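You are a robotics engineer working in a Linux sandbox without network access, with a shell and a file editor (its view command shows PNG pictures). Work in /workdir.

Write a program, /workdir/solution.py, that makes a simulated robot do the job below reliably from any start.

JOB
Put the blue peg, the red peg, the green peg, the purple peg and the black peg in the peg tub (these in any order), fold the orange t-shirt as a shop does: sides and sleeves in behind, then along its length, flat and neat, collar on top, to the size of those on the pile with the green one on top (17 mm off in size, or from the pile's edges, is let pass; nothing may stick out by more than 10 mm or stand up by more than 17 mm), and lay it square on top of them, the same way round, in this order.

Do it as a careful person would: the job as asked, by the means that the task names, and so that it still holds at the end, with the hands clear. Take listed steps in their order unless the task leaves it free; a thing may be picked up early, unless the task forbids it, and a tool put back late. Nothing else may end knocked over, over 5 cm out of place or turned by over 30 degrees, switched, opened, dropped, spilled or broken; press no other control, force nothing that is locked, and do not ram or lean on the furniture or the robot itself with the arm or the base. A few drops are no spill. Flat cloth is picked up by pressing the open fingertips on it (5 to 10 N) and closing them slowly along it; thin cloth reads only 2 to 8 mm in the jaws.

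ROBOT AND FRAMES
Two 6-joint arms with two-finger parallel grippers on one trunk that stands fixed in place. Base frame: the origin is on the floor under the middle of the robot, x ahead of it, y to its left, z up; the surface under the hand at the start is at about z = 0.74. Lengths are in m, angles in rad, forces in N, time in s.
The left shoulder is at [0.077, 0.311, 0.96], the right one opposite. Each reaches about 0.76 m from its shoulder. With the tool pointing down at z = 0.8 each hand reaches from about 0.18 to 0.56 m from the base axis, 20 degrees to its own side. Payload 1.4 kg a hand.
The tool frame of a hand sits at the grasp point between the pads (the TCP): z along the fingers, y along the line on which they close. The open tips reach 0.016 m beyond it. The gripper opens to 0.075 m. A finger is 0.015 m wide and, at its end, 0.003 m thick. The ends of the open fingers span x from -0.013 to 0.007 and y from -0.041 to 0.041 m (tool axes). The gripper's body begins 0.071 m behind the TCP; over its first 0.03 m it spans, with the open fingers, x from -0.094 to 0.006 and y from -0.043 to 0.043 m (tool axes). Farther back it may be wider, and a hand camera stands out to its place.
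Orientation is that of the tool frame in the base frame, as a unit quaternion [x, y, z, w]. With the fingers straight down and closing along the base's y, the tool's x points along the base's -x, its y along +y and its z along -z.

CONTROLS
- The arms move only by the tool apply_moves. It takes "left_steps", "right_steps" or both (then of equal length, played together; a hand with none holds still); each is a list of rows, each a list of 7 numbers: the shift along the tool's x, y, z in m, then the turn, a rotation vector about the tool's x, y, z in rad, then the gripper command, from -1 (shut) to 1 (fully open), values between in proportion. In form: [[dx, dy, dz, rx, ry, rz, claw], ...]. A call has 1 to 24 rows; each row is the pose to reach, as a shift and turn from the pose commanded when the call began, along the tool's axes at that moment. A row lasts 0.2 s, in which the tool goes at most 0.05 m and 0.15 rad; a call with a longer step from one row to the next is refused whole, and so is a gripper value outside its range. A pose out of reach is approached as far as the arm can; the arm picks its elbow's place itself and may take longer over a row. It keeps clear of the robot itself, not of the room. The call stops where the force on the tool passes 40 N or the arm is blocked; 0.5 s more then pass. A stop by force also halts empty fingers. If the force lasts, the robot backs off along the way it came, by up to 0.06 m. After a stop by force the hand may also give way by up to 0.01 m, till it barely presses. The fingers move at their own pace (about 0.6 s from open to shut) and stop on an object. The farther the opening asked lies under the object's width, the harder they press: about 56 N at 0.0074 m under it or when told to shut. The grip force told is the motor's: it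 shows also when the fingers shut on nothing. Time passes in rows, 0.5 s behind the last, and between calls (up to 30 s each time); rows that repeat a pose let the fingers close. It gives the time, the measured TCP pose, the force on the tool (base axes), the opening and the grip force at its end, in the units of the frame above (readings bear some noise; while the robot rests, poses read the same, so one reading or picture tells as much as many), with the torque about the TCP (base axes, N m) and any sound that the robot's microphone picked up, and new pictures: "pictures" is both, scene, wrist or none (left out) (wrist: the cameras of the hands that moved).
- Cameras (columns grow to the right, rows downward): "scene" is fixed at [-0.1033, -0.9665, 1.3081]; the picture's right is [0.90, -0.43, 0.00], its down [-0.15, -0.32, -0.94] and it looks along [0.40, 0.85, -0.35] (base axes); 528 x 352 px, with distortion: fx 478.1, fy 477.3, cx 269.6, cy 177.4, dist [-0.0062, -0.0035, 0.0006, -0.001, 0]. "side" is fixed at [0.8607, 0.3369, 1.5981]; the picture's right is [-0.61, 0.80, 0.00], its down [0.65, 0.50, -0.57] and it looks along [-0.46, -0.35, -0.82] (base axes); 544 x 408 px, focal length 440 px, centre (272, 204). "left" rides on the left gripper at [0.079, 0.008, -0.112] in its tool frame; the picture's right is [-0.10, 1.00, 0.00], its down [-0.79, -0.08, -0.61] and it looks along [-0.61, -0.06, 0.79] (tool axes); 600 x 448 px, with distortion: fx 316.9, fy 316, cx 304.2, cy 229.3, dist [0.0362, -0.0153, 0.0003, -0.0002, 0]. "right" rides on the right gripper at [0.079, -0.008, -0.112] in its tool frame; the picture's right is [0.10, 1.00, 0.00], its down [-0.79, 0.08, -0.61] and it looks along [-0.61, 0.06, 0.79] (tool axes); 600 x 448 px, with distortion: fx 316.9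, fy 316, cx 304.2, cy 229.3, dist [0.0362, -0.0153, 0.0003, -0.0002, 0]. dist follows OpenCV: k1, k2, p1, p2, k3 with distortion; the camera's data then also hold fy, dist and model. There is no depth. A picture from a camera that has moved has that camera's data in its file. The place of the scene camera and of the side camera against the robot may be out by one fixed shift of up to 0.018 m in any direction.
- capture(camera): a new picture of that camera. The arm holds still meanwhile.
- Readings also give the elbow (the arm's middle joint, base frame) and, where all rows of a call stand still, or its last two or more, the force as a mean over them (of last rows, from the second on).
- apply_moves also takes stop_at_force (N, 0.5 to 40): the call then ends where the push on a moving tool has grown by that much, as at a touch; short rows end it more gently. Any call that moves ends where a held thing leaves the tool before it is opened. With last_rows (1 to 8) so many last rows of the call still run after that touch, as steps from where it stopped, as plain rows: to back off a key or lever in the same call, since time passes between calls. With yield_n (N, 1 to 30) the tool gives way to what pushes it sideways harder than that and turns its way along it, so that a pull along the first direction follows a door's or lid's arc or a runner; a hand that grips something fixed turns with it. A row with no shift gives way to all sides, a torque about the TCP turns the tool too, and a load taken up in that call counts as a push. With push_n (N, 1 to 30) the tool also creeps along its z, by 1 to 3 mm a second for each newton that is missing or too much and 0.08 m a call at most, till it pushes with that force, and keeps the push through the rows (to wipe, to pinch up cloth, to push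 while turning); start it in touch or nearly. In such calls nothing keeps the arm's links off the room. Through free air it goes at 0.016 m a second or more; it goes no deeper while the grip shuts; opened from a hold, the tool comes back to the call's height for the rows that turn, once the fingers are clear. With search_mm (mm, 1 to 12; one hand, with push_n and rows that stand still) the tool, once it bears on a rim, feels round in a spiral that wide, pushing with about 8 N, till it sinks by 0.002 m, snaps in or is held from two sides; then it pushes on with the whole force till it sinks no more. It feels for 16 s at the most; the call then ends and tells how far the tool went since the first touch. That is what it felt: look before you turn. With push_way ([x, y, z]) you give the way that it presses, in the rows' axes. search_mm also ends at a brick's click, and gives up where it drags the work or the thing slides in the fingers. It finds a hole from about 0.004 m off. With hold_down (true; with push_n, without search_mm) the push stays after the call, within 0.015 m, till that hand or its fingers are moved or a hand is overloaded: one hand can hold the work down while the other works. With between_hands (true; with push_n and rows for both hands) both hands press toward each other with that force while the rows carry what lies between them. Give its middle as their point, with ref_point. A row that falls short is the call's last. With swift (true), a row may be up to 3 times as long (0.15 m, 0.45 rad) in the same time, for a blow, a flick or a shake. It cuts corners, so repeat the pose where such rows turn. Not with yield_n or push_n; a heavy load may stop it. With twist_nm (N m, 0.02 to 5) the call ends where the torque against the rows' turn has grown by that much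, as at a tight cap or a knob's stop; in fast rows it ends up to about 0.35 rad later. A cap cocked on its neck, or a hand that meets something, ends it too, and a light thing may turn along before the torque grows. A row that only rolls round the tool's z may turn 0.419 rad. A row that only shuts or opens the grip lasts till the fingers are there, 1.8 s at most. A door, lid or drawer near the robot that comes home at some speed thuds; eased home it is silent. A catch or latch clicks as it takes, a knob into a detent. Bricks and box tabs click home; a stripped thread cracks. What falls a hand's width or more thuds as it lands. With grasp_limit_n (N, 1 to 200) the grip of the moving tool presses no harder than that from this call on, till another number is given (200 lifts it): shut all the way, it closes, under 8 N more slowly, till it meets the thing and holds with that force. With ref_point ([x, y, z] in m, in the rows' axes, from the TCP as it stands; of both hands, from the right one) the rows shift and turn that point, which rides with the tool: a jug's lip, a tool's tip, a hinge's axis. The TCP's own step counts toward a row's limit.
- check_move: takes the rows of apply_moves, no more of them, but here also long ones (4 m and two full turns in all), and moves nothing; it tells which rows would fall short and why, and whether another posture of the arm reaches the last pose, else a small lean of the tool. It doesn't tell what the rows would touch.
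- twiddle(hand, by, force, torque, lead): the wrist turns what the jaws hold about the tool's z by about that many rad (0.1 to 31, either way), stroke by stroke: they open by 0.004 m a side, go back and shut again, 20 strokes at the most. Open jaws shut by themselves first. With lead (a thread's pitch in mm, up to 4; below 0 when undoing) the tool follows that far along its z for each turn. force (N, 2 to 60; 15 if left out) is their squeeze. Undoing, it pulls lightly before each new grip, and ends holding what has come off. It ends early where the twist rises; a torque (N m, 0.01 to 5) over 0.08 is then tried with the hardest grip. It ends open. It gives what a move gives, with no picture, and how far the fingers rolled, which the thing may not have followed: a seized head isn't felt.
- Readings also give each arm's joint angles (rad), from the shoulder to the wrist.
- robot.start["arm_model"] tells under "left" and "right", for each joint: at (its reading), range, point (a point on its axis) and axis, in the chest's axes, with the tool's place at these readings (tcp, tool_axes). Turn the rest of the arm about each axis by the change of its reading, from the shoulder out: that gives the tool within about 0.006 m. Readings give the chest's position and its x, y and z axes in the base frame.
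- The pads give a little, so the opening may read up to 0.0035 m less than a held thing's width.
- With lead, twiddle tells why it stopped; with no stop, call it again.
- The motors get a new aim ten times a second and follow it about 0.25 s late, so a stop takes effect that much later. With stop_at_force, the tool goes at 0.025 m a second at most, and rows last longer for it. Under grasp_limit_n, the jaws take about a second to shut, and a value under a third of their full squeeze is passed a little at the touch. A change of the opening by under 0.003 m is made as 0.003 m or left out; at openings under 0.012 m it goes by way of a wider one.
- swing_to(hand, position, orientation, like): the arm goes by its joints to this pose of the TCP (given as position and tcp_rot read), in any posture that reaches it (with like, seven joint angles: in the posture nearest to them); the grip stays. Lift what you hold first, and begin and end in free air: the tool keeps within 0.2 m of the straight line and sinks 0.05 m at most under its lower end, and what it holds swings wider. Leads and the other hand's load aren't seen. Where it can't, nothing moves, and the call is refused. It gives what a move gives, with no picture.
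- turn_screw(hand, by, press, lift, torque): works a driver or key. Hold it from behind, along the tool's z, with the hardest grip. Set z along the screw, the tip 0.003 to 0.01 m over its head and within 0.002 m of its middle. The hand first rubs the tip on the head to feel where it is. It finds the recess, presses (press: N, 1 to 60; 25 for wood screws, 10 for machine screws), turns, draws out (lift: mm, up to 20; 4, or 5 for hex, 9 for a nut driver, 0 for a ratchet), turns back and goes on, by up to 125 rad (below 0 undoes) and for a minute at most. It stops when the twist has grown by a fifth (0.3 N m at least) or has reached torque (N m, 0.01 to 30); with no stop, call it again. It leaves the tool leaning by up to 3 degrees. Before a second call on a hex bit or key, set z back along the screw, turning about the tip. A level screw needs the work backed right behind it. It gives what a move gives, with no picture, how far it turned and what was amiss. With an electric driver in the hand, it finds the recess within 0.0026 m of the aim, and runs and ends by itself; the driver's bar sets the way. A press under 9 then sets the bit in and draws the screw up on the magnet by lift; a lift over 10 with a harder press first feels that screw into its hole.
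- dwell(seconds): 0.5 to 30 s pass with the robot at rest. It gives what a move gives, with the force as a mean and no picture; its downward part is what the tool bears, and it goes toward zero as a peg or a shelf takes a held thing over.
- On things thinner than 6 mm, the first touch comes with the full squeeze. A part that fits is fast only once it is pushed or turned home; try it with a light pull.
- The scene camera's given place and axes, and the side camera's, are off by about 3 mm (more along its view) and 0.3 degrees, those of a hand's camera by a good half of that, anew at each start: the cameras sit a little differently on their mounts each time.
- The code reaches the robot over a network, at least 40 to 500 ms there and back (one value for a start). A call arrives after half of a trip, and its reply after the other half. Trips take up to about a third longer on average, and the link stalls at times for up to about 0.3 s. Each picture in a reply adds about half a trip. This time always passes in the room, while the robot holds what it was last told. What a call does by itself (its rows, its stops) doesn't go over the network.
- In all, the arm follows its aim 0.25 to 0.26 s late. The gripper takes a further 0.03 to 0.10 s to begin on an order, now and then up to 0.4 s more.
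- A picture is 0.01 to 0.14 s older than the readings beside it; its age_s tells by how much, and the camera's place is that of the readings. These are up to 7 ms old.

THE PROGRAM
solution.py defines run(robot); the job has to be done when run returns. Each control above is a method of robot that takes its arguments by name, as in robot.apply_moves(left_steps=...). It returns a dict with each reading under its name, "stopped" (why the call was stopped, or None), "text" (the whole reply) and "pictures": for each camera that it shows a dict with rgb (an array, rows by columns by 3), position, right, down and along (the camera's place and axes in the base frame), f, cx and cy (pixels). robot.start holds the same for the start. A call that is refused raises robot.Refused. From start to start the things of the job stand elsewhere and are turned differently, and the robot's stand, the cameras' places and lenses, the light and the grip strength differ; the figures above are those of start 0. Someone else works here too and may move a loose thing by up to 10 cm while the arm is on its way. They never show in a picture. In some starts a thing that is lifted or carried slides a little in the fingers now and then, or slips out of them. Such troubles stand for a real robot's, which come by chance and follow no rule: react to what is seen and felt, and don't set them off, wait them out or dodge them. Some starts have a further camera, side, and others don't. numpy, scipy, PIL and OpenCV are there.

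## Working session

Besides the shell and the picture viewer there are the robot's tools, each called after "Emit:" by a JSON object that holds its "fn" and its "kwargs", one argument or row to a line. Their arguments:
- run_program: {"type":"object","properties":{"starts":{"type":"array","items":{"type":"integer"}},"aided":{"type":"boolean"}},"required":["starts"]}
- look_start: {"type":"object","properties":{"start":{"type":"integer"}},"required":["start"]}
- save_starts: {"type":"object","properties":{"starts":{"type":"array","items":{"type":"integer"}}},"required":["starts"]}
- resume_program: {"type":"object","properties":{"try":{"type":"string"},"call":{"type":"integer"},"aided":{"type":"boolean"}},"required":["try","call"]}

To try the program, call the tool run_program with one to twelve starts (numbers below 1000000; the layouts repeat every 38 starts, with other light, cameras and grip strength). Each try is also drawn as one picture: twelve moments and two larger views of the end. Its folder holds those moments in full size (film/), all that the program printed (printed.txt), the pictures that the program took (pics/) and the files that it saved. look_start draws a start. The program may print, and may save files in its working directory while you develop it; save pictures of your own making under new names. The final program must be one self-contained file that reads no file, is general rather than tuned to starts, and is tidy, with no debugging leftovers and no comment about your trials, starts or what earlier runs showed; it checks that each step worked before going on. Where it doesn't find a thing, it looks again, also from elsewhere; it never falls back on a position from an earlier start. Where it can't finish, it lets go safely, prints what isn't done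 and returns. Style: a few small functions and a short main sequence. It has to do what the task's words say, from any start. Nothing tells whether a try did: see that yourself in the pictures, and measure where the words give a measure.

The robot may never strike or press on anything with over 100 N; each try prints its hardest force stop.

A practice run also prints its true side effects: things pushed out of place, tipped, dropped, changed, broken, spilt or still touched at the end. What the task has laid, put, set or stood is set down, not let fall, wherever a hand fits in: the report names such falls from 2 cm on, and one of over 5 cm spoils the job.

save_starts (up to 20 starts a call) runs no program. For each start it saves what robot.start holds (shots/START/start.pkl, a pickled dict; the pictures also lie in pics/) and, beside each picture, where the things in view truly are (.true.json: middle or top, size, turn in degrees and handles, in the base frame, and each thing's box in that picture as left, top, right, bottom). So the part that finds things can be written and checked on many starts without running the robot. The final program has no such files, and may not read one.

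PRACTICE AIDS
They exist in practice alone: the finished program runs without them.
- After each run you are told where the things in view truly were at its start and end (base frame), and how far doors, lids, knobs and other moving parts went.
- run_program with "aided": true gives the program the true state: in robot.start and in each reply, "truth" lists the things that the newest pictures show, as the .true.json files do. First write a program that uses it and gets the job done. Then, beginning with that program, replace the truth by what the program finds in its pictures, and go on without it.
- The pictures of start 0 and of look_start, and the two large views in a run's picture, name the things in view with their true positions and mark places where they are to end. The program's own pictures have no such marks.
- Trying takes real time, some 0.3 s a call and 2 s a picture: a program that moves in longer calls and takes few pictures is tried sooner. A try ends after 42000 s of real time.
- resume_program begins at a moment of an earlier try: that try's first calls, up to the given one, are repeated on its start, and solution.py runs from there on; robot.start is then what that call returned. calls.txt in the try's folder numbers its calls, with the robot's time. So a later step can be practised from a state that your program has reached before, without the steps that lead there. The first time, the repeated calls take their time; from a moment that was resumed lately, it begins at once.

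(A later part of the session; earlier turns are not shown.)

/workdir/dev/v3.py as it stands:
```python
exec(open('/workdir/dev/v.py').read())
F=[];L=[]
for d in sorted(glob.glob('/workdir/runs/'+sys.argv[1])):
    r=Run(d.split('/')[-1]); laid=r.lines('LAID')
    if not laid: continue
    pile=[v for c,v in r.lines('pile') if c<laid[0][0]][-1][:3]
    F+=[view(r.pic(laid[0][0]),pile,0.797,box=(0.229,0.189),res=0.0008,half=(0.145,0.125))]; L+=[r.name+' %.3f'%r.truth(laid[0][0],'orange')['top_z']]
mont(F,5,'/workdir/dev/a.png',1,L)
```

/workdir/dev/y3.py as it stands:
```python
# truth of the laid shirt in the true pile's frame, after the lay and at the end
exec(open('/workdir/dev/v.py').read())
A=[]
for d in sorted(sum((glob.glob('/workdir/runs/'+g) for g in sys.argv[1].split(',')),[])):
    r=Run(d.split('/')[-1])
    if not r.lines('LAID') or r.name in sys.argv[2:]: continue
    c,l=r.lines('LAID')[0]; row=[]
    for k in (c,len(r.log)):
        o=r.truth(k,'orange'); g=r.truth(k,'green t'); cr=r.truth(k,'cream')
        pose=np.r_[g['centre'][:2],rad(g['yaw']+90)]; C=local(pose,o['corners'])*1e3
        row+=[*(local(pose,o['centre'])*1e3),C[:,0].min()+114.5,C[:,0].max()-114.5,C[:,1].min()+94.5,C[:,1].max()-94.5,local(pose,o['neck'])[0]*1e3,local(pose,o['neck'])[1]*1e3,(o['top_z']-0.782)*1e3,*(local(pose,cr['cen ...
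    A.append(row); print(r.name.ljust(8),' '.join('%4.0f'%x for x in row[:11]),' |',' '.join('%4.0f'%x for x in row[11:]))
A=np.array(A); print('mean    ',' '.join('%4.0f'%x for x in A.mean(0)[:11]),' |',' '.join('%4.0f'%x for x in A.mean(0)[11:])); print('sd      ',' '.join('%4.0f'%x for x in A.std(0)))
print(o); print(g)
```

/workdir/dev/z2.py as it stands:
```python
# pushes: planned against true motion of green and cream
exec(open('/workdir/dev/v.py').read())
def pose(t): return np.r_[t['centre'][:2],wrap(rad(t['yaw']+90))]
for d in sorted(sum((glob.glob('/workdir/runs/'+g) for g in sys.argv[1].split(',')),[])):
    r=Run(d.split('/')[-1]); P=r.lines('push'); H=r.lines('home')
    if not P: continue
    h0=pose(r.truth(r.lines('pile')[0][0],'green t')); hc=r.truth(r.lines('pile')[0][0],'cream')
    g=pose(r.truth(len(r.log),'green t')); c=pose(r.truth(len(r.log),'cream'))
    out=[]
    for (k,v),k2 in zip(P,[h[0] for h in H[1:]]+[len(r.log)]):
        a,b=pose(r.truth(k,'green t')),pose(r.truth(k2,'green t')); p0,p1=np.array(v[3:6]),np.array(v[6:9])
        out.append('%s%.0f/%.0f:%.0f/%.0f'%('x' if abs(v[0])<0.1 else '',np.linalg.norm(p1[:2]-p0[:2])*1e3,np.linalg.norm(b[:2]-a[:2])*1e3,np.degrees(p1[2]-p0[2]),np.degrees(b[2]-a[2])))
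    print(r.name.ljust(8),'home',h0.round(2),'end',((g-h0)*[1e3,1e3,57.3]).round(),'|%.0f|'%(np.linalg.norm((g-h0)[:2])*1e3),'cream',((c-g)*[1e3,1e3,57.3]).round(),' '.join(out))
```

Emit:
{"fn": "run_program", "kwargs": {
  "starts": [238,254,229,45,52,46,141,138,53,60,54,68],
  "aided": true
}}

```text
start 238: the program ran to its end; ended at 691 s after 391 calls; force stops 0; side effects: none; picture: runs/024_start238/film.png
truly, at the start (base frame, m): blue peg middle [0.351, 0.228, 0.748], turned 9.0 degrees; peg tub top [0.65, 0.173, 0.744], turned 169.0 degrees; red peg middle [0.332, 0.151, 0.748], turned -24.0 degrees; green peg middle [0.396, -0.013, 0.748], turned -23.0 degrees; purple peg middle [0.476, 0.243, 0.748], turned 114.0 degrees; black peg middle [0.488, 0.078, 0.748], turned -21.0 degrees; orange t-shirt middle [0.494, -0.251, 0.742], its own corners (two of the hem, then the upper outer ends) [[0.263, -0.419, 0.742], [0.262, -0.086, 0.742], [0.608, 0.002, 0.743], [0.61, -0.503, 0.743]], the middle of its top edge [0.697, -0.25, 0.742], 100% lying open; peg tub middle [0.65, 0.173, 0.77], turned -101.0 degrees
truly, at the end (base frame, m): blue peg middle [0.646, 0.162, 0.752], turned -12.0 degrees; peg tub top [0.651, 0.176, 0.744], turned 169.0 degrees; red peg middle [0.638, 0.128, 0.752], turned -9.0 degrees; green peg middle [0.647, 0.209, 0.752], turned -7.0 degrees; purple peg middle [0.658, 0.172, 0.773], turned 169.0 degrees; black peg middle [0.657, 0.179, 0.755], turned -10.0 degrees; orange t-shirt middle [0.462, -0.621, 0.795], its own corners (two of the hem, then the upper outer ends) [[0.54, -0.531, 0.785], [0.566, -0.63, 0.786], [0.47, -0.538, 0.79], [0.522, -0.657, 0.807]], the middle of its top edge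 [0.566, -0.584, 0.778], 26% lying open; folded green t-shirt middle [0.454, -0.625, 0.771], turned -64.0 degrees; folded cream t-shirt middle [0.452, -0.626, 0.75], turned -67.0 degrees

start 254: the program ran to its end; ended at 641 s after 418 calls; force stops 0; side effects: none; picture: runs/024_start254/film.png
truly, at the start (base frame, m): blue peg middle [0.311, 0.212, 0.748], turned 13.0 degrees; peg tub top [0.541, 0.076, 0.744], turned 152.0 degrees; red peg middle [0.362, 0.014, 0.748], turned 2.0 degrees; green peg middle [0.256, -0.035, 0.748], turned 178.0 degrees; purple peg middle [0.324, 0.142, 0.748], turned 18.0 degrees; black peg middle [0.279, 0.072, 0.748], turned -1.0 degrees; orange t-shirt middle [0.445, -0.3, 0.742], its own corners (two of the hem, then the upper outer ends) [[0.214, -0.467, 0.742], [0.213, -0.134, 0.742], [0.559, -0.048, 0.743], [0.558, -0.552, 0.742]], the middle of its top edge [0.648, -0.3, 0.742], 100% lying open; peg tub middle [0.541, 0.076, 0.77], turned -118.0 degrees
truly, at the end (base frame, m): blue peg middle [0.532, 0.076, 0.768], turned -22.0 degrees; peg tub top [0.541, 0.076, 0.744], turned 152.0 degrees; red peg middle [0.537, 0.091, 0.752], turned -17.0 degrees; green peg middle [0.514, 0.063, 0.752], turned 144.0 degrees; purple peg middle [0.519, 0.029, 0.755], turned -28.0 degrees; black peg middle [0.549, 0.126, 0.752], turned -29.0 degrees; orange t-shirt middle [0.466, -0.732, 0.795], its own corners (two of the hem, then the upper outer ends) [[0.574, -0.748, 0.791], [0.544, -0.823, 0.788], [0.507, -0.674, 0.793], [0.481, -0.802, 0.805]], the middle of its top edge [0.567, -0.772, 0.792], 25% lying open; peg tub middle [0.541, 0.076, 0.77], turned -118.0 degrees; folded green t-shirt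 middle [0.464, -0.734, 0.771], turned -106.0 degrees

start 229: the program ran to its end; ended at 857 s after 404 calls; force stops 0; side effects: none; picture: runs/024_start229/film.png
truly, at the start (base frame, m): blue peg middle [0.327, 0.371, 0.748], turned -19.0 degrees; peg tub top [0.584, 0.292, 0.744], turned 150.0 degrees; red peg middle [0.283, 0.116, 0.748], turned -11.0 degrees; green peg middle [0.274, 0.259, 0.748], turned -143.0 degrees; purple peg middle [0.438, 0.16, 0.748], turned -3.0 degrees; black peg middle [0.399, 0.219, 0.748], turned 12.0 degrees; orange t-shirt middle [0.469, -0.149, 0.742], its own corners (two of the hem, then the upper outer ends) [[0.241, -0.32, 0.742], [0.234, 0.013, 0.742], [0.579, 0.106, 0.743], [0.589, -0.399, 0.743]], the middle of its top edge [0.672, -0.145, 0.742], 100% lying open; peg tub middle [0.584, 0.292, 0.77], turned -120.0 degrees
truly, at the end (base frame, m): blue peg middle [0.571, 0.29, 0.768], turned 2.0 degrees; peg tub top [0.585, 0.292, 0.744], turned 150.0 degrees; red peg middle [0.574, 0.277, 0.752], turned -42.0 degrees; green peg middle [0.606, 0.337, 0.752], turned 152.0 degrees; purple peg middle [0.599, 0.31, 0.757], turned -15.0 degrees; black peg middle [0.599, 0.263, 0.768], turned 22.0 degrees; orange t-shirt middle [0.409, -0.563, 0.794], its own corners (two of the hem, then the upper outer ends) [[0.524, -0.589, 0.792], [0.466, -0.672, 0.786], [0.468, -0.532, 0.792], [0.395, -0.627, 0.796]], the middle of its top edge [0.501, -0.625, 0.787], 27% lying open; folded green t-shirt middle [0.409, -0.571, 0.771], turned -128.0 degrees; folded cream t-shirt middle [0.408, -0.565, 0.75], turned -130.0 degrees; peg tub middle [0.585, 0.292, 0.77], turned -120.0 degrees

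start 45: the program ran to its end; ended at 732 s after 408 calls; force stops 0; side effects: none; picture: runs/024_start45/film.png
truly, at the start (base frame, m): blue peg middle [0.387, 0.311, 0.748], turned 35.0 degrees; peg tub top [0.617, 0.174, 0.744], turned 141.0 degrees; red peg middle [0.281, 0.211, 0.748], turned 4.0 degrees; green peg middle [0.351, 0.026, 0.748], turned 151.0 degrees; purple peg middle [0.379, 0.233, 0.748], turned 1.0 degrees; black peg middle [0.287, 0.123, 0.748], turned -78.0 degrees; orange t-shirt middle [0.486, -0.19, 0.742], its own corners (two of the hem, then the upper outer ends) [[0.251, -0.352, 0.742], [0.258, -0.019, 0.742], [0.606, 0.059, 0.743], [0.595, -0.445, 0.743]], the middle of its top edge [0.689, -0.195, 0.742], 100% lying open; peg tub middle [0.617, 0.174, 0.77], turned -129.0 degrees
truly, at the end (base frame, m): blue peg middle [0.633, 0.165, 0.773], turned -10.0 degrees; peg tub top [0.621, 0.17, 0.744], turned 142.0 degrees; red peg middle [0.601, 0.153, 0.752], turned -49.0 degrees; green peg middle [0.629, 0.16, 0.755], turned 144.0 degrees; purple peg middle [0.654, 0.204, 0.755], turned -31.0 degrees; black peg middle [0.646, 0.183, 0.752], turned -29.0 degrees; orange t-shirt middle [0.466, -0.59, 0.796], its own corners (two of the hem, then the upper outer ends) [[0.551, -0.515, 0.786], [0.543, -0.604, 0.788], [0.488, -0.518, 0.799], [0.522, -0.634, 0.807]], the middle of its top edge [0.582, -0.557, 0.783], 27% lying open; folded green t-shirt middle [0.473, -0.585, 0.771], turned -71.0 degrees; folded cream t-shirt middle [0.472, -0.579, 0.75], turned -74.0 degrees

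start 52: the program ran to its end; ended at 714 s after 400 calls; force stops 0; side effects: none; picture: runs/024_start52/film.png
truly, at the start (base frame, m): blue peg middle [0.249, 0.293, 0.748], turned 9.0 degrees; peg tub top [0.584, 0.183, 0.744], turned -172.0 degrees; red peg middle [0.381, 0.076, 0.748], turned -34.0 degrees; green peg middle [0.281, 0.191, 0.748], turned 163.0 degrees; purple peg middle [0.446, 0.272, 0.748], turned -17.0 degrees; black peg middle [0.389, 0.149, 0.748], turned -8.0 degrees; orange t-shirt middle [0.479, -0.184, 0.742], its own corners (two of the hem, then the upper outer ends) [[0.249, -0.352, 0.742], [0.246, -0.019, 0.742], [0.592, 0.069, 0.743], [0.594, -0.435, 0.742]], the middle of its top edge [0.682, -0.183, 0.742], 100% lying open; peg tub middle [0.584, 0.183, 0.77], turned -82.0 degrees
truly, at the end (base frame, m): blue peg middle [0.579, 0.142, 0.752], turned 1.0 degrees; peg tub top [0.584, 0.183, 0.744], turned -172.0 degrees; red peg middle [0.582, 0.162, 0.755], turned 5.0 degrees; green peg middle [0.574, 0.209, 0.752], turned -161.0 degrees; purple peg middle [0.587, 0.182, 0.755], turned 6.0 degrees; black peg middle [0.585, 0.211, 0.768], turned -1.0 degrees; orange t-shirt middle [0.478, -0.591, 0.793], its own corners (two of the hem, then the upper outer ends) [[0.544, -0.48, 0.786], [0.575, -0.584, 0.791], [0.473, -0.519, 0.792], [0.532, -0.634, 0.797]], the middle of its top edge [0.588, -0.557, 0.782], 29% lying open; folded green t-shirt middle [0.479, -0.589, 0.771], turned -64.0 degrees; folded cream t-shirt middle [0.477, -0.59, 0.75], turned -66.0 degrees; peg tub middle [0.584, 0.183, 0.77], turned -82.0 degrees

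start 46: the program ran to its end; ended at 698 s after 413 calls; force stops 0; side effects: none; picture: runs/024_start46/film.png
truly, at the start (base frame, m): blue peg middle [0.43, 0.317, 0.748], turned -14.0 degrees; peg tub top [0.629, 0.205, 0.744], turned -162.0 degrees; red peg middle [0.305, 0.212, 0.748], turned -1.0 degrees; green peg middle [0.415, 0.109, 0.748], turned 31.0 degrees; purple peg middle [0.306, 0.135, 0.748], turned 2.0 degrees; black peg middle [0.466, 0.209, 0.748], turned 24.0 degrees; orange t-shirt middle [0.494, -0.157, 0.742], its own corners (two of the hem, then the upper outer ends) [[0.262, -0.322, 0.742], [0.263, 0.011, 0.742], [0.61, 0.094, 0.743], [0.607, -0.41, 0.743]], the middle of its top edge [0.697, -0.158, 0.742], 100% lying open; peg tub middle [0.629, 0.205, 0.77], turned -72.0 degrees
truly, at the end (base frame, m): blue peg middle [0.632, 0.167, 0.755], turned 7.0 degrees; peg tub top [0.626, 0.21, 0.744], turned -164.0 degrees; red peg middle [0.62, 0.235, 0.752], turned 19.0 degrees; green peg middle [0.631, 0.211, 0.773], turned -8.0 degrees; purple peg middle [0.626, 0.188, 0.752], turned 11.0 degrees; black peg middle [0.635, 0.211, 0.755], turned 14.0 degrees; orange t-shirt middle [0.436, -0.623, 0.793], its own corners (two of the hem, then the upper outer ends) [[0.56, -0.618, 0.789], [0.489, -0.695, 0.79], [0.503, -0.584, 0.792], [0.443, -0.692, 0.8]], the middle of its top edge [0.535, -0.679, 0.781], 28% lying open; folded green t-shirt middle [0.435, -0.622, 0.771], turned -119.0 degrees; folded cream t-shirt middle [0.434, -0.614, 0.75], turned -122.0 degrees

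start 141: the program ran to its end; ended at 695 s after 383 calls; force stops 0; side effects: none; picture: runs/024_start141/film.png
truly, at the start (base frame, m): blue peg middle [0.205, 0.288, 0.748], turned 33.0 degrees; peg tub top [0.512, 0.18, 0.744], turned 172.0 degrees; red peg middle [0.245, 0.086, 0.748], turned -14.0 degrees; green peg middle [0.207, 0.153, 0.748], turned -22.0 degrees; purple peg middle [0.345, 0.286, 0.748], turned -13.0 degrees; black peg middle [0.342, 0.183, 0.748], turned -9.0 degrees; orange t-shirt middle [0.413, -0.2, 0.742], its own corners (two of the hem, then the upper outer ends) [[0.183, -0.369, 0.742], [0.18, -0.036, 0.742], [0.525, 0.053, 0.743], [0.53, -0.451, 0.743]], the middle of its top edge [0.616, -0.198, 0.742], 100% lying open; peg tub middle [0.512, 0.18, 0.77], turned -98.0 degrees
truly, at the end (base frame, m): blue peg middle [0.524, 0.202, 0.768], turned -16.0 degrees; red peg middle [0.517, 0.211, 0.752], turned -16.0 degrees; green peg middle [0.505, 0.145, 0.752], turned -12.0 degrees; purple peg middle [0.519, 0.176, 0.755], turned -20.0 degrees; black peg middle [0.515, 0.146, 0.768], turned -15.0 degrees; orange t-shirt middle [0.387, -0.562, 0.796], its own corners (two of the hem, then the upper outer ends) [[0.482, -0.513, 0.789], [0.475, -0.588, 0.793], [0.403, -0.49, 0.79], [0.423, -0.619, 0.803]], the middle of its top edge [0.501, -0.552, 0.783], 26% lying open; folded green t-shirt middle [0.398, -0.568, 0.771], turned -81.0 degrees; folded cream t-shirt middle [0.399, -0.559, 0.75], turned -84.0 degrees; peg tub middle [0.512, 0.18, 0.77], turned -98.0 degrees

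start 138: the program ran to its end; ended at 678 s after 403 calls; force stops 1, the hardest at 40 N; side effects: none; picture: runs/024_start138/film.png
truly, at the start (base frame, m): blue peg middle [0.423, 0.27, 0.748], turned -20.0 degrees; peg tub top [0.707, 0.121, 0.744], turned 154.0 degrees; red peg middle [0.36, 0.149, 0.748], turned -1.0 degrees; green peg middle [0.41, -0.002, 0.748], turned 12.0 degrees; purple peg middle [0.406, 0.198, 0.748], turned 175.0 degrees; black peg middle [0.437, 0.092, 0.748], turned -7.0 degrees; orange t-shirt middle [0.609, -0.233, 0.742], its own corners (two of the hem, then the upper outer ends) [[0.388, -0.413, 0.742], [0.368, -0.081, 0.742], [0.708, 0.026, 0.743], [0.739, -0.478, 0.743]], the middle of its top edge [0.811, -0.221, 0.742], 100% lying open; peg tub middle [0.707, 0.121, 0.77], turned -116.0 degrees
truly, at the end (base frame, m): blue peg middle [0.72, 0.113, 0.776], turned -20.0 degrees; peg tub top [0.706, 0.124, 0.744], turned 153.0 degrees; red peg middle [0.702, 0.083, 0.752], turned -29.0 degrees; green peg middle [0.728, 0.141, 0.752], turned -20.0 degrees; purple peg middle [0.721, 0.112, 0.755], turned 167.0 degrees; black peg middle [0.717, 0.139, 0.768], turned -15.0 degrees; orange t-shirt middle [0.579, -0.62, 0.795], its own corners (two of the hem, then the upper outer ends) [[0.676, -0.584, 0.786], [0.666, -0.672, 0.787], [0.611, -0.573, 0.801], [0.621, -0.675, 0.803]], the middle of its top edge [0.698, -0.629, 0.783], 28% lying open; folded green t-shirt middle [0.597, -0.623, 0.771], turned -94.0 degrees

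start 53: the program ran to its end; ended at 630 s after 398 calls; force stops 0; side effects: none; picture: runs/024_start53/film.png
truly, at the start (base frame, m): blue peg middle [0.216, 0.368, 0.748], turned -170.0 degrees; peg tub top [0.537, 0.226, 0.744], turned 148.0 degrees; red peg middle [0.205, 0.262, 0.748], turned 12.0 degrees; green peg middle [0.219, 0.155, 0.748], turned -8.0 degrees; purple peg middle [0.32, 0.298, 0.748], turned -3.0 degrees; black peg middle [0.319, 0.094, 0.748], turned 22.0 degrees; orange t-shirt middle [0.427, -0.107, 0.742], its own corners (two of the hem, then the upper outer ends) [[0.189, -0.265, 0.742], [0.202, 0.068, 0.742], [0.551, 0.14, 0.743], [0.532, -0.364, 0.743]], the middle of its top edge [0.63, -0.115, 0.742], 100% lying open; peg tub middle [0.537, 0.226, 0.77], turned -122.0 degrees
truly, at the end (base frame, m): blue peg middle [0.522, 0.233, 0.752], turned 160.0 degrees; peg tub top [0.535, 0.223, 0.744], turned 148.0 degrees; red peg middle [0.531, 0.195, 0.752], turned -26.0 degrees; green peg middle [0.551, 0.246, 0.752], turned -30.0 degrees; purple peg middle [0.527, 0.193, 0.768], turned -2.0 degrees; black peg middle [0.538, 0.218, 0.771], turned 3.0 degrees; orange t-shirt middle [0.338, -0.579, 0.796], its own corners (two of the hem, then the upper outer ends) [[0.439, -0.521, 0.786], [0.413, -0.629, 0.785], [0.376, -0.507, 0.795], [0.384, -0.637, 0.801]], the middle of its top edge [0.46, -0.576, 0.779], 28% lying open; folded green t-shirt middle [0.344, -0.582, 0.771], turned -89.0 degrees; folded cream t-shirt middle [0.343, -0.579, 0.75], turned -91.0 degrees; peg tub middle [0.535, 0.223, 0.77], turned -122.0 degrees

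start 60: the program ran to its end; ended at 838 s after 428 calls; force stops 0; side effects: none; picture: runs/024_start60/film.png
truly, at the start (base frame, m): blue peg middle [0.221, 0.232, 0.748], turned -13.0 degrees; peg tub top [0.52, 0.131, 0.744], turned -167.0 degrees; red peg middle [0.209, 0.156, 0.748], turned -9.0 degrees; green peg middle [0.229, 0.041, 0.748], turned 23.0 degrees; purple peg middle [0.322, 0.238, 0.748], turned -48.0 degrees; black peg middle [0.337, 0.005, 0.748], turned 16.0 degrees; orange t-shirt middle [0.419, -0.206, 0.742], its own corners (two of the hem, then the upper outer ends) [[0.185, -0.369, 0.742], [0.191, -0.036, 0.742], [0.538, 0.044, 0.743], [0.529, -0.461, 0.743]], the middle of its top edge [0.622, -0.21, 0.742], 100% lying open; peg tub middle [0.52, 0.131, 0.77], turned -77.0 degrees
truly, at the end (base frame, m): blue peg middle [0.505, 0.11, 0.752], turned -46.0 degrees; red peg middle [0.532, 0.159, 0.752], turned -34.0 degrees; green peg middle [0.526, 0.149, 0.768], turned -22.0 degrees; purple peg middle [0.528, 0.124, 0.752], turned -41.0 degrees; black peg middle [0.517, 0.122, 0.771], turned -22.0 degrees; orange t-shirt middle [0.378, -0.685, 0.796], its own corners (two of the hem, then the upper outer ends) [[0.44, -0.615, 0.789], [0.47, -0.667, 0.786], [0.391, -0.621, 0.794], [0.432, -0.743, 0.801]], the middle of its top edge [0.494, -0.677, 0.783], 27% lying open; folded green t-shirt middle [0.391, -0.684, 0.771], turned -72.0 degrees; folded cream t-shirt middle [0.391, -0.677, 0.75], turned -75.0 degrees; peg tub middle [0.518, 0.13, 0.77], turned -77.0 degrees

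start 54: the program ran to its end; ended at 669 s after 404 calls; force stops 0; side effects: none; picture: runs/024_start54/film.png
truly, at the start (base frame, m): blue peg middle [0.271, 0.24, 0.748], turned -169.0 degrees; peg tub top [0.614, 0.169, 0.744], turned -170.0 degrees; red peg middle [0.249, 0.157, 0.748], turned -14.0 degrees; green peg middle [0.394, 0.05, 0.748], turned 29.0 degrees; purple peg middle [0.398, 0.193, 0.748], turned 12.0 degrees; black peg middle [0.297, 0.007, 0.748], turned 15.0 degrees; orange t-shirt middle [0.443, -0.227, 0.742], its own corners (two of the hem, then the upper outer ends) [[0.227, -0.413, 0.742], [0.198, -0.081, 0.742], [0.535, 0.035, 0.743], [0.579, -0.468, 0.743]], the middle of its top edge [0.645, -0.209, 0.742], 100% lying open; peg tub middle [0.614, 0.169, 0.77], turned -80.0 degrees
truly, at the end (base frame, m): blue peg middle [0.627, 0.179, 0.755], turned 176.0 degrees; peg tub top [0.614, 0.169, 0.744], turned -170.0 degrees; red peg middle [0.622, 0.121, 0.752], turned 12.0 degrees; green peg middle [0.628, 0.183, 0.773], turned 15.0 degrees; purple peg middle [0.631, 0.15, 0.755], turned 4.0 degrees; black peg middle [0.609, 0.205, 0.755], turned -179.0 degrees; orange t-shirt middle [0.401, -0.666, 0.795], its own corners (two of the hem, then the upper outer ends) [[0.464, -0.547, 0.785], [0.516, -0.681, 0.787], [0.408, -0.608, 0.792], [0.459, -0.706, 0.796]], the middle of its top edge [0.503, -0.632, 0.784], 28% lying open; folded green t-shirt middle [0.405, -0.666, 0.771], turned -64.0 degrees; folded cream t-shirt middle [0.403, -0.666, 0.75], turned -67.0 degrees

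start 68: the program ran to its end; ended at 769 s after 439 calls; force stops 0; side effects: none; picture: runs/024_start68/film.png
truly, at the start (base frame, m): blue peg middle [0.363, 0.174, 0.748], turned -8.0 degrees; peg tub top [0.611, 0.067, 0.744], turned -179.0 degrees; red peg middle [0.475, -0.004, 0.748], turned -17.0 degrees; green peg middle [0.373, -0.003, 0.748], turned 7.0 degrees; purple peg middle [0.514, 0.198, 0.748], turned 117.0 degrees; black peg middle [0.458, 0.112, 0.748], turned -20.0 degrees; orange t-shirt middle [0.574, -0.262, 0.742], its own corners (two of the hem, then the upper outer ends) [[0.337, -0.421, 0.742], [0.348, -0.088, 0.742], [0.697, -0.014, 0.743], [0.68, -0.518, 0.743]], the middle of its top edge [0.777, -0.269, 0.742], 100% lying open; peg tub middle [0.611, 0.067, 0.77], turned -89.0 degrees
truly, at the end (base frame, m): blue peg middle [0.632, 0.048, 0.752], turned -6.0 degrees; peg tub top [0.62, 0.076, 0.744], turned -178.0 degrees; red peg middle [0.633, 0.102, 0.771], turned 8.0 degrees; green peg middle [0.622, 0.092, 0.752], turned 9.0 degrees; purple peg middle [0.629, 0.041, 0.768], turned 179.0 degrees; black peg middle [0.62, 0.067, 0.763], turned -4.0 degrees; orange t-shirt middle [0.566, -0.71, 0.794], its own corners (two of the hem, then the upper outer ends) [[0.667, -0.661, 0.789], [0.664, -0.785, 0.789], [0.611, -0.662, 0.791], [0.597, -0.768, 0.796]], the middle of its top edge [0.677, -0.72, 0.783], 27% lying open
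```

```bash
cd /workdir; mkdir -p old/024; cp src/* old/024/; grep -H -E "STOPPED|SHORT|RETRY|NOT DONE|ASTRAY|Traceback" runs/024*/dev.txt | cut -c1-200; grep -H LAID runs/024*/dev.txt | cut -c1-160; python3 dev/z2.py '024*'; python3 dev/y3.py '024*'; python3 dev/v3.py '024*' | head -3; cat runs/024*/printed.txt
```

```text
runs/024_start138/dev.txt:[119.9| 346] STOPPED 64 stopped in row 1 (left hand): the force on the tool passed its limit at 40 N (the readings
runs/024_start141/dev.txt:[ 25.4|  70] SHORT 13  row 8 (row 8: the arm would meet the robot's body; short by 0.024 m and 0.035 rad)
runs/024_start52/dev.txt:[299.6|1314] #156 RETRY the shirt could not be pinched
runs/024_start54/dev.txt:[ 89.5| 280] SHORT 46  row 5 (row 5: the arm would meet the robot's body; short by 0.015 m and 0.017 rad)
runs/024_start60/dev.txt:[113.5| 336] STOPPED 60 stopped in row 16 (left hand): the arm was blocked (arm near the robot's body); the comman
runs/024_start60/dev.txt:[125.0| 365] SHORT 68  row 2 (row 2: the arm would meet the robot's body; short by 0.008 m and 0.0 rad)
runs/024_start138/dev.txt:[546.3|4993] #303 LAID [-0.0082  0.0055] 0.9303 [0.2333 0.19  ]
runs/024_start141/dev.txt:[590.2|5514] #315 LAID [-0.0035  0.006 ] -0.9297 [0.2231 0.1828]
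runs/024_start229/dev.txt:[706.3|6293] #321 LAID [0.0054 0.0083] 3.2389 [0.2304 0.1881]
runs/024_start238/dev.txt:[566.5|5305] #307 LAID [0.0084 0.0036] -3.5842 [0.2246 0.1825]
runs/024_start254/dev.txt:[514.5|4816] #319 LAID [0.009  0.0034] -2.0031 [0.2236 0.1808]
runs/024_start45/dev.txt:[614.0|5195] #327 LAID [-0.0024 -0.001 ] -2.8335 [0.233  0.1793]
runs/024_start46/dev.txt:[558.6|5357] #316 LAID [ 0.0043 -0.0016] -1.4982 [0.2263 0.1968]
runs/024_start52/dev.txt:[618.2|5713] #332 LAID [0.004  0.0042] -4.3325 [0.2267 0.2018]
runs/024_start53/dev.txt:[538.2|5008] #328 LAID [-0.0105  0.0078] 0.6035 [0.235  0.1801]
runs/024_start54/dev.txt:[547.8|5071] #315 LAID [0.0008 0.0077] -3.2925 [0.2201 0.201 ]
runs/024_start60/dev.txt:[698.7|5868] #346 LAID [-0.0025  0.0039] -2.2785 [0.2279 0.2005]
runs/024_start68/dev.txt:[606.0|5443] #327 LAID [-0.0098  0.0002] -0.3765 [0.224  0.1966]
024_138  home [ 0.6  -0.64 -0.05] end [ 1. 13. -1.] |13| cream [ 0. -1. -2.] 96/91:11/14 96/92:-6/-12 96/95:0/0 96/93:-6/-6 48/44:6/10 x96/93:-19/-19
024_141  home [ 0.41 -0.57  0.03] end [-8.  1.  7.] |8| cream [ 1.  9. -3.] 96/96:0/0 96/97:0/0 96/98:0/-2 48/46:6/9
024_229  home [ 0.42 -0.59 -0.49] end [ -9.  16. -10.] |18| cream [-1.  6. -2.] 96/90:11/12 60/58:3/2 96/85:-19/-34 x36/41:-4/-3 96/97:-6/-16
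024_238  home [ 0.46 -0.61  0.4 ] end [ -1. -14.   3.] |14| cream [-2. -1. -3.] 48/48:0/0 96/97:6/3 96/94:11/14 96/93:0/-1 60/66:7/6
024_254  home [ 0.48 -0.74 -0.17] end [-11.  10.  -6.] |15| cream [ 1.  5. -3.] 96/91:11/15 84/80:-10/-16 96/96:-6/-7 x24/27:5/10 96/94:-11/-19 96/94:0/-6
024_45   home [ 0.48 -0.57  0.37] end [-10. -14.  -2.] |17| cream [-1.  6. -3.] 48/44:0/-1 96/92:6/5 96/95:11/11 96/96:0/-2 36/44:0/-1
024_46   home [ 0.44 -0.63 -0.51] end [-6.  5.  0.] |8| cream [-1.  8. -3.] 96/87:11/14 96/91:0/1 96/83:-11/-22 x48/44:-10/-9 96/97:-6/-10 36/32:-2/-4
024_52   home [ 0.48 -0.58  0.47] end [ 0. -9. -1.] |9| cream [-2. -1. -2.] 96/93:6/5 96/91:6/4 96/95:6/5 84/86:10/10
024_53   home [ 0.36 -0.58  0.03] end [-16.  -2.  -1.] |16| cream [-1.  3. -2.] 96/82:-11/-22 96/95:19/20 96/96:6/5 72/73:0/-4
024_54   home [ 0.4  -0.67  0.49] end [10.  3. -2.] |10| cream [-2.  0. -3.] 96/89:-19/-27 96/90:19/23 84/77:5/7 96/92:6/7 96/97:11/13
024_60   home [ 0.39 -0.68  0.28] end [ 3. -8.  2.] |9| cream [ 0.  7. -3.] 96/92:-6/-5 72/60:-14/-24 96/96:19/24 96/95:11/14 96/96:6/5
024_68   home [ 0.59 -0.7   0.02] end [-10.  -1.  -3.] |10| cream [ 0.  0. -3.] 36/32:2/3 96/95:0/2 96/90:-6/-8 96/93:-6/-7 96/90:0/3 96/91:0/-1 x36/25:-11/-10
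024_138   -18    2    3  -24    5    3  100    0   36    1    8  |  -18    2    3  -23    7    4  101    1   36    0   -1
024_141   -10    6   14   -6   11   -5  104    0   37   -1    3  |  -10    8   15   -6   13   -5  104   -0   37    2    9
024_229    -5    6   12   -6   11    7  106   13   32   -1    2  |   -5    6   12   -5   10    8  106   14   32   -4    4
024_238    10   -1   18    3    3   -9  117  -13   35    1    4  |    9    0   18    2    3   -9  119  -12   35   -2   -0
024_254     0    3   20   -9    9   -9  109   -7   36    1    7  |    1    2   20   -8    8   -8  109   -8   36   -0    5
024_45     -8   -3   11   -6    5  -13  113   -9   37    1    7  |   -8   -2   11   -5   -0  -12  112   -9   37    1    6
024_46      1   -1   26   -5   -1   -7  115   -2   34   -1    2  |    1   -0   17   -4    1   -8  115   -1   34   -5    7
024_52     -2   -2   12  -11   -2    4  111  -19   30   -2    4  |   -2   -1   12  -11   -3    4  112  -19   30   -2   -0
024_53     -6    2    3   -1   16   -2  116    3   33   -2    3  |   -6    3    3    0   16   -1  116    4   33   -1    3
024_54     -4    2   15  -11   -8    8  102  -13   36    0    4  |   -4    2   14  -12   -7    9  103  -12   34   -2    1
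024_60    -13    3   11  -11   -8  -13  100  -24   38    1    5  |  -13    3   13  -10   -9  -12  100  -25   37    2    7
024_68    -17   -6    3  -29   -6    4   94  -12   35    0    8  |  -17   -7    5  -29   -7    4   95  -13   35    0    0
mean       -6    1   12  -10    3   -3  107   -7   35   -0    5  |   -6    1   12   -9    3   -2  108   -7   35   -1    3
sd          8    4    7    9    8    7    7   10    2    1    2    8    4    5    9    8    7    7   10    2    2    3
{'name': 'orange t-shirt', 'centre': [0.566, -0.71, 0.794], 'corners': [[0.665, -0.808, 0.801], [0.657, -0.608, 0.79], [0.476, -0.626, 0.802], [0.478, -0.793, 0.806]], 'top_z': 0.817, 'own_corners': [[0.667, -0.661, 0.789], [0.664, -0.785, 0.789], [0.611, -0.662, 0.791], [0.597, -0.768, 0.796]], 'lies_open': 0.27, 'neck': [0.677, -0.72, 0.783]}
{'name': 'folded green t-shirt', 'centre': [0.583, -0.704, 0.771], 'size': [0.189, 0.229, 0.021], 'yaw': -92.0, 'tilt': 0, 'foot_top_z': [0.761, 0.782]}
```

View /workdir/dev/a.png

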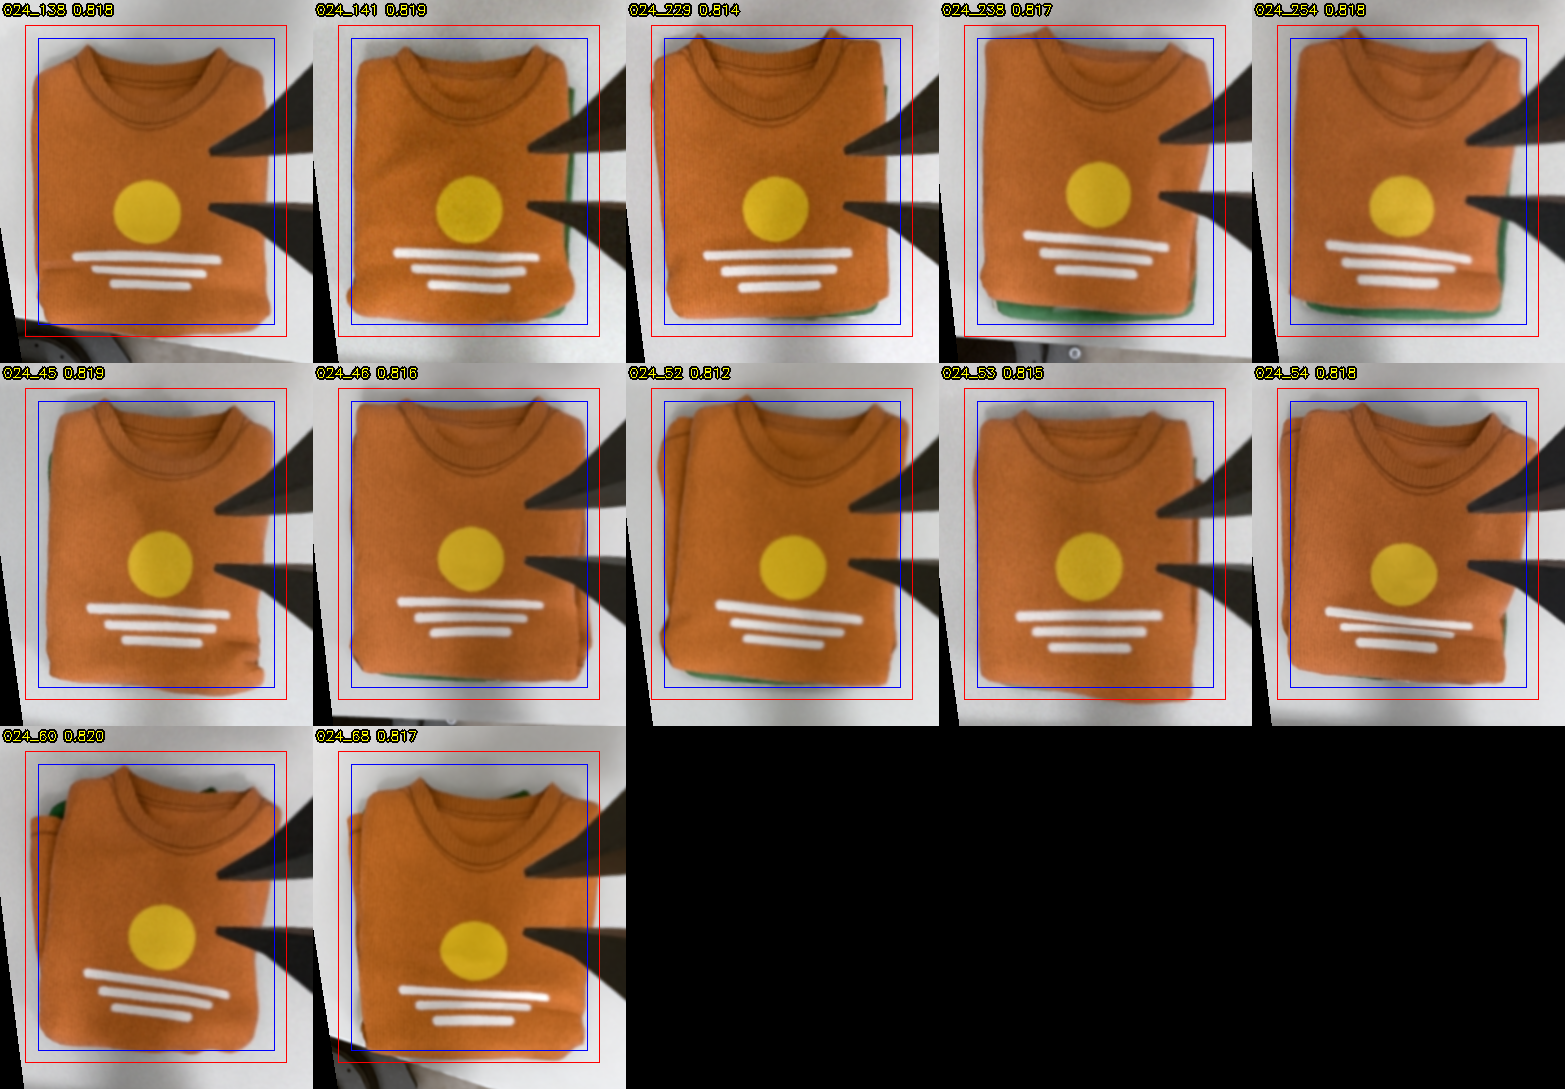

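```bash
cd /workdir; cat dev/y3.py dev/z7.py dev/v3.py; python3 dev/z7.py '024*'; grep -H -E " base | strip |deeper" runs/024*/dev.txt | cut -d/ -f2- | cut -c1-170 | grep -v saved | head -60
```

```text
# truth of the laid shirt in the true pile's frame, after the lay and at the end
exec(open('/workdir/dev/v.py').read())
A=[]
for d in sorted(sum((glob.glob('/workdir/runs/'+g) for g in sys.argv[1].split(',')),[])):
    r=Run(d.split('/')[-1])
    if not r.lines('LAID') or r.name in sys.argv[2:]: continue
    c,l=r.lines('LAID')[0]; row=[]
    for k in (c,len(r.log)):
        o=r.truth(k,'orange'); g=r.truth(k,'green t'); cr=r.truth(k,'cream')
        pose=np.r_[g['centre'][:2],rad(g['yaw']+90)]; C=local(pose,o['corners'])*1e3
        row+=[*(local(pose,o['centre'])*1e3),C[:,0].min()+114.5,C[:,0].max()-114.5,C[:,1].min()+94.5,C[:,1].max()-94.5,local(pose,o['neck'])[0]*1e3,local(pose,o['neck'])[1]*1e3,(o['top_z']-0.782)*1e3,*(local(pose,cr['centre'])*1e3)]
    A.append(row); print(r.name.ljust(8),' '.join('%4.0f'%x for x in row[:11]),' |',' '.join('%4.0f'%x for x in row[11:]))
A=np.array(A); print('mean    ',' '.join('%4.0f'%x for x in A.mean(0)[:11]),' |',' '.join('%4.0f'%x for x in A.mean(0)[11:])); print('sd      ',' '.join('%4.0f'%x for x in A.std(0)))
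print(o); print(g)
exec(open('/workdir/dev/v.py').read())
def note(*a,**k): pass
exec(open('/workdir/src/c_cloth.py').read())
rows=[]
for d in sorted(sum((glob.glob('/workdir/runs/'+g) for g in sys.argv[1].split(',')),[])):
    r=Run(d.split('/')[-1])
    if not r.lines('base'): continue
    kb=r.lines('base')[0][0]; gl=[g for g in r.lines('grip left') if g[0]<kb][-1]; gr=[g for g in r.lines('grip right') if g[0]<kb][-1]
    ks,sh=[(c,v) for c,v in r.lines('shirt') if c<gr[0]][-1]; sh=np.array(sh[:3])
    pics=[p for p in r.pics if p.call<=ks and p.arm.name=='right'][-2:]
    pts=merged(*(p.ground(p.cloth,TABLE+0.004) for p in pics),sh); pose,o=centred(sh,local(sh,pts))
    hem=o[(o[:,0]<0.03)&(np.abs(o[:,1])<0.04)]; c=np.polyfit(hem[:,1],hem[:,0],1)
    a=np.array([gl[1][0],gr[1][0]]); b=np.polyval(c,[gl[1][1],gr[1][1]])
    # slopes of the hem in the two close views
    sl=[]
    for g,h in((gl,'left'),(gr,'right')):
        p=r.pic(g[0],h); q=local(pose,p.ground(p.cloth,TABLE+0.005)); q=q[(q[:,0]<0.045)&(np.abs(q[:,1])<0.06)]; sl.append(np.polyfit(q[:,1],q[:,0],1)[0])
    k,v=r.lines('packet')[0]; P=np.array(v[:3]); t=r.truth(k,'orange'); n=local(P,t['neck'])[1]
    rows.append(((b-a)[0]-(b-a)[1],r.name,(a*1e3).round(),(b*1e3).round(),np.degrees([c[0],*sl]).round(1),round(n*1e3),np.round(np.array(v[3:5])*1e3),round(v[7]*1e3,1),view(r.pic(k),P,0.752,half=(0.135,0.115),res=0.0011)))
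rows.sort(key=lambda x:x[0])
for x in rows: print('%5.1f'%(x[0]*1e3),*x[1:-1])
mont([x[-1] for x in rows],8,'/workdir/dev/a.png',0.95,['%s %.0f'%(x[1][4:],x[0]*1e3) for x in rows])
exec(open('/workdir/dev/v.py').read())
F=[];L=[]
for d in sorted(glob.glob('/workdir/runs/'+sys.argv[1])):
    r=Run(d.split('/')[-1]); laid=r.lines('LAID')
    if not laid: continue
    pile=[v for c,v in r.lines('pile') if c<laid[0][0]][-1][:3]
    F+=[view(r.pic(laid[0][0]),pile,0.797,box=(0.229,0.189),res=0.0008,half=(0.145,0.125))]; L+=[r.name+' %.3f'%r.truth(laid[0][0],'orange')['top_z']]
mont(F,5,'/workdir/dev/a.png',1,L)
 -1.1 024_45 [ 7. -1.] [ 6. -0.] [2.8 1.8 2.9] -3 [228. 183.] 0.8
 -0.6 024_46 [4. 1.] [3. 1.] [0.8 0.9 0.9] -2 [221. 188.] 1.1
 -0.2 024_54 [ 8. 12.] [10. 15.] [-1.9 -4.  -2.1] 5 [220. 188.] 1.3
  0.5 024_229 [1. 3.] [1. 3.] [-0.6  0.3 -0.2] -2 [221. 180.] 0.9
  1.2 024_254 [-3.  8.] [ 0. 10.] [-4.4  8.6 -3.7] 8 [222. 174.] 0.5
  1.5 024_68 [-2.  5.] [-1.  5.] [-2.3 -2.4 -2.4] 6 [224. 182.] 1.4
  2.5 024_60 [2. 2.] [6. 4.] [1.  1.4 0.7] 3 [220. 174.] 0.8
  2.6 024_141 [3. 5.] [5. 5.] [ 0.3 -1.   0.6] 9 [218. 181.] 1.6
  3.4 024_138 [-0.  6.] [2. 5.] [-1.  -2.8 -1.9] 9 [223. 186.] 1.6
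  3.9 024_53 [4. 4.] [7. 3.] [1.6 0.8 1.4] -8 [218. 184.] 1.0
  4.5 024_238 [3. 7.] [7. 7.] [ 0.1 -2.3 -1.7] 3 [216. 179.] 1.1
  4.8 024_52 [4. 6.] [7. 4.] [1.2 0.6 0.1] 2 [218. 192.] 1.2
024_start138/dev.txt:[372.4|2177] #193 strip [0.0952 0.0918 0.0844 0.0855 0.0864] [0.0952 0.1041 0.1011 0.093  0.0893] length [0.001  0.4445]
024_start138/dev.txt:[388.0|2350] #207 deeper [-0.006  0.002]
024_start138/dev.txt:[397.9|2662] #217 base [0.0019 0.0143] -0.0163 top 0.873
024_start138/dev.txt:[515.0|4022] #281 deeper [-0.0011  0.0043]
024_start141/dev.txt:[399.7|2423] #210 strip [0.0897 0.0929 0.0904 0.0873 0.0867] [0.0838 0.0858 0.0864 0.0813 0.0829] length [0.002  0.4434]
024_start141/dev.txt:[417.7|2677] #224 deeper [-0.0047  0.    ]
024_start141/dev.txt:[430.1|3090] #234 base [-0.0089 -0.0188] -0.1056 top 0.872
024_start141/dev.txt:[554.3|4526] #293 deeper [0.0027 0.0027]
024_start229/dev.txt:[481.9|2898] #213 strip [0.0883 0.0896 0.0861 0.0798 0.0742] [0.0946 0.0949 0.0932 0.0938 0.0938] length [0.0004 0.4437]
024_start229/dev.txt:[502.8|3191] #227 deeper [-0.0037  0.0003]
024_start229/dev.txt:[517.5|3721] #237 base [-0.0017 -0.0129] -0.0731 top 0.884
024_start229/dev.txt:[661.9|5295] #298 deeper [0.0008 0.003 ]
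024_start238/dev.txt:[378.4|2194] #198 strip [0.0973 0.0958 0.0899 0.0936 0.0976] [0.0747 0.0791 0.0781 0.0766 0.0766] length [0.0045 0.4453]
024_start238/dev.txt:[394.6|2452] #211 deeper [-0.0097  0.0006]
024_start238/dev.txt:[405.5|2817] #221 base [ 0.0049 -0.0042] -0.0691 top 0.872
024_start238/dev.txt:[531.1|4283] #284 deeper [0.0043 0.0045]
024_start254/dev.txt:[347.2|2199] #213 strip [0.09   0.0879 0.0843 0.0903 0.0958] [0.0778 0.0841 0.0852 0.0782 0.072 ] length [0.0012 0.4469]
024_start254/dev.txt:[361.3|2435] #227 deeper [-0.0083  0.0027]
024_start254/dev.txt:[370.7|2766] #237 base [-0.005  -0.0086] -0.0488 top 0.878
024_start254/dev.txt:[485.4|4015] #297 deeper [0.0022 0.0049]
024_start45/dev.txt:[420.2|2255] #215 strip [0.1001 0.0985 0.0938 0.0875 0.0824] [0.0796 0.084  0.0842 0.084  0.0931] length [0.0019 0.4448]
024_start45/dev.txt:[436.6|2471] #229 deeper [-0.0064 -0.002 ]
024_start45/dev.txt:[447.8|2838] #239 base [ 0.002  -0.0349] -0.0894 top 0.869
024_start45/dev.txt:[579.2|4166] #304 deeper [0.0043 0.0031]
024_start46/dev.txt:[383.6|2449] #211 strip [0.1027 0.1012 0.0998 0.0928 0.0908] [0.0861 0.085  0.083  0.0811 0.0801] length [0.0006 0.4499]
024_start46/dev.txt:[399.2|2680] #225 deeper [-0.0051 -0.0014]
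024_start46/dev.txt:[409.5|3045] #235 base [-0.0154 -0.037 ] -0.0731 top 0.878
024_start46/dev.txt:[525.2|4370] #293 deeper [0.003 0.003]
024_start52/dev.txt:[437.4|2637] #223 strip [0.0979 0.1011 0.0972 0.0891 0.0834] [0.088  0.0911 0.0871 0.0838 0.0805] length [0.0045 0.4437]
024_start52/dev.txt:[453.4|2885] #237 deeper [-0.0041 -0.0028]
024_start52/dev.txt:[464.0|3253] #247 base [-0.0145 -0.0404] -0.1016 top 0.878
024_start52/dev.txt:[585.0|4654] #309 deeper [0.0038 0.0033]
024_start53/dev.txt:[373.5|2255] #223 strip [0.0952 0.095  0.0905 0.085  0.0802] [0.0812 0.0849 0.0855 0.0849 0.0881] length [0.0029 0.4458]
024_start53/dev.txt:[387.7|2463] #237 deeper [-0.0053  0.003 ]
024_start53/dev.txt:[397.7|2801] #247 base [ 0.0014 -0.0455] -0.1259 top 0.869
024_start53/dev.txt:[507.5|4064] #305 deeper [0.0006 0.0019]
024_start54/dev.txt:[373.2|2159] #203 strip [0.1018 0.0957 0.083  0.0845 0.088 ] [0.0852 0.0949 0.0965 0.0956 0.0907] length [0.0081 0.4472]
024_start54/dev.txt:[387.7|2347] #216 deeper [-0.0036 -0.0002]
024_start54/dev.txt:[397.6|2722] #226 base [-0.0171 -0.014 ] -0.1036 top 0.890
024_start54/dev.txt:[516.7|4185] #292 deeper [0.005  0.0013]
024_start60/dev.txt:[477.8|2662] #235 strip [0.0943 0.094  0.0917 0.089  0.0888] [0.0773 0.0818 0.0842 0.0828 0.0858] length [0.0012 0.447 ]
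024_start60/dev.txt:[497.4|2940] #249 deeper [-0.0038 -0.0001]
024_start60/dev.txt:[510.7|3422] #259 base [-0.0121 -0.0144] -0.065 top 0.885
024_start60/dev.txt:[658.1|4872] #323 deeper [ 0.004  -0.0011]
024_start68/dev.txt:[375.4|2211] #196 strip [0.0952 0.0966 0.0945 0.0991 0.1029] [0.0938 0.0964 0.092  0.0807 0.0721] length [0.0002 0.4466]
024_start68/dev.txt:[395.0|2413] #210 deeper [-0.0023 -0.0002]
024_start68/dev.txt:[405.9|2781] #220 base [-0.0148  0.0024] 0.0 top 0.884
024_start68/dev.txt:[571.6|4391] #305 deeper [-0.0006 -0.0011]
```

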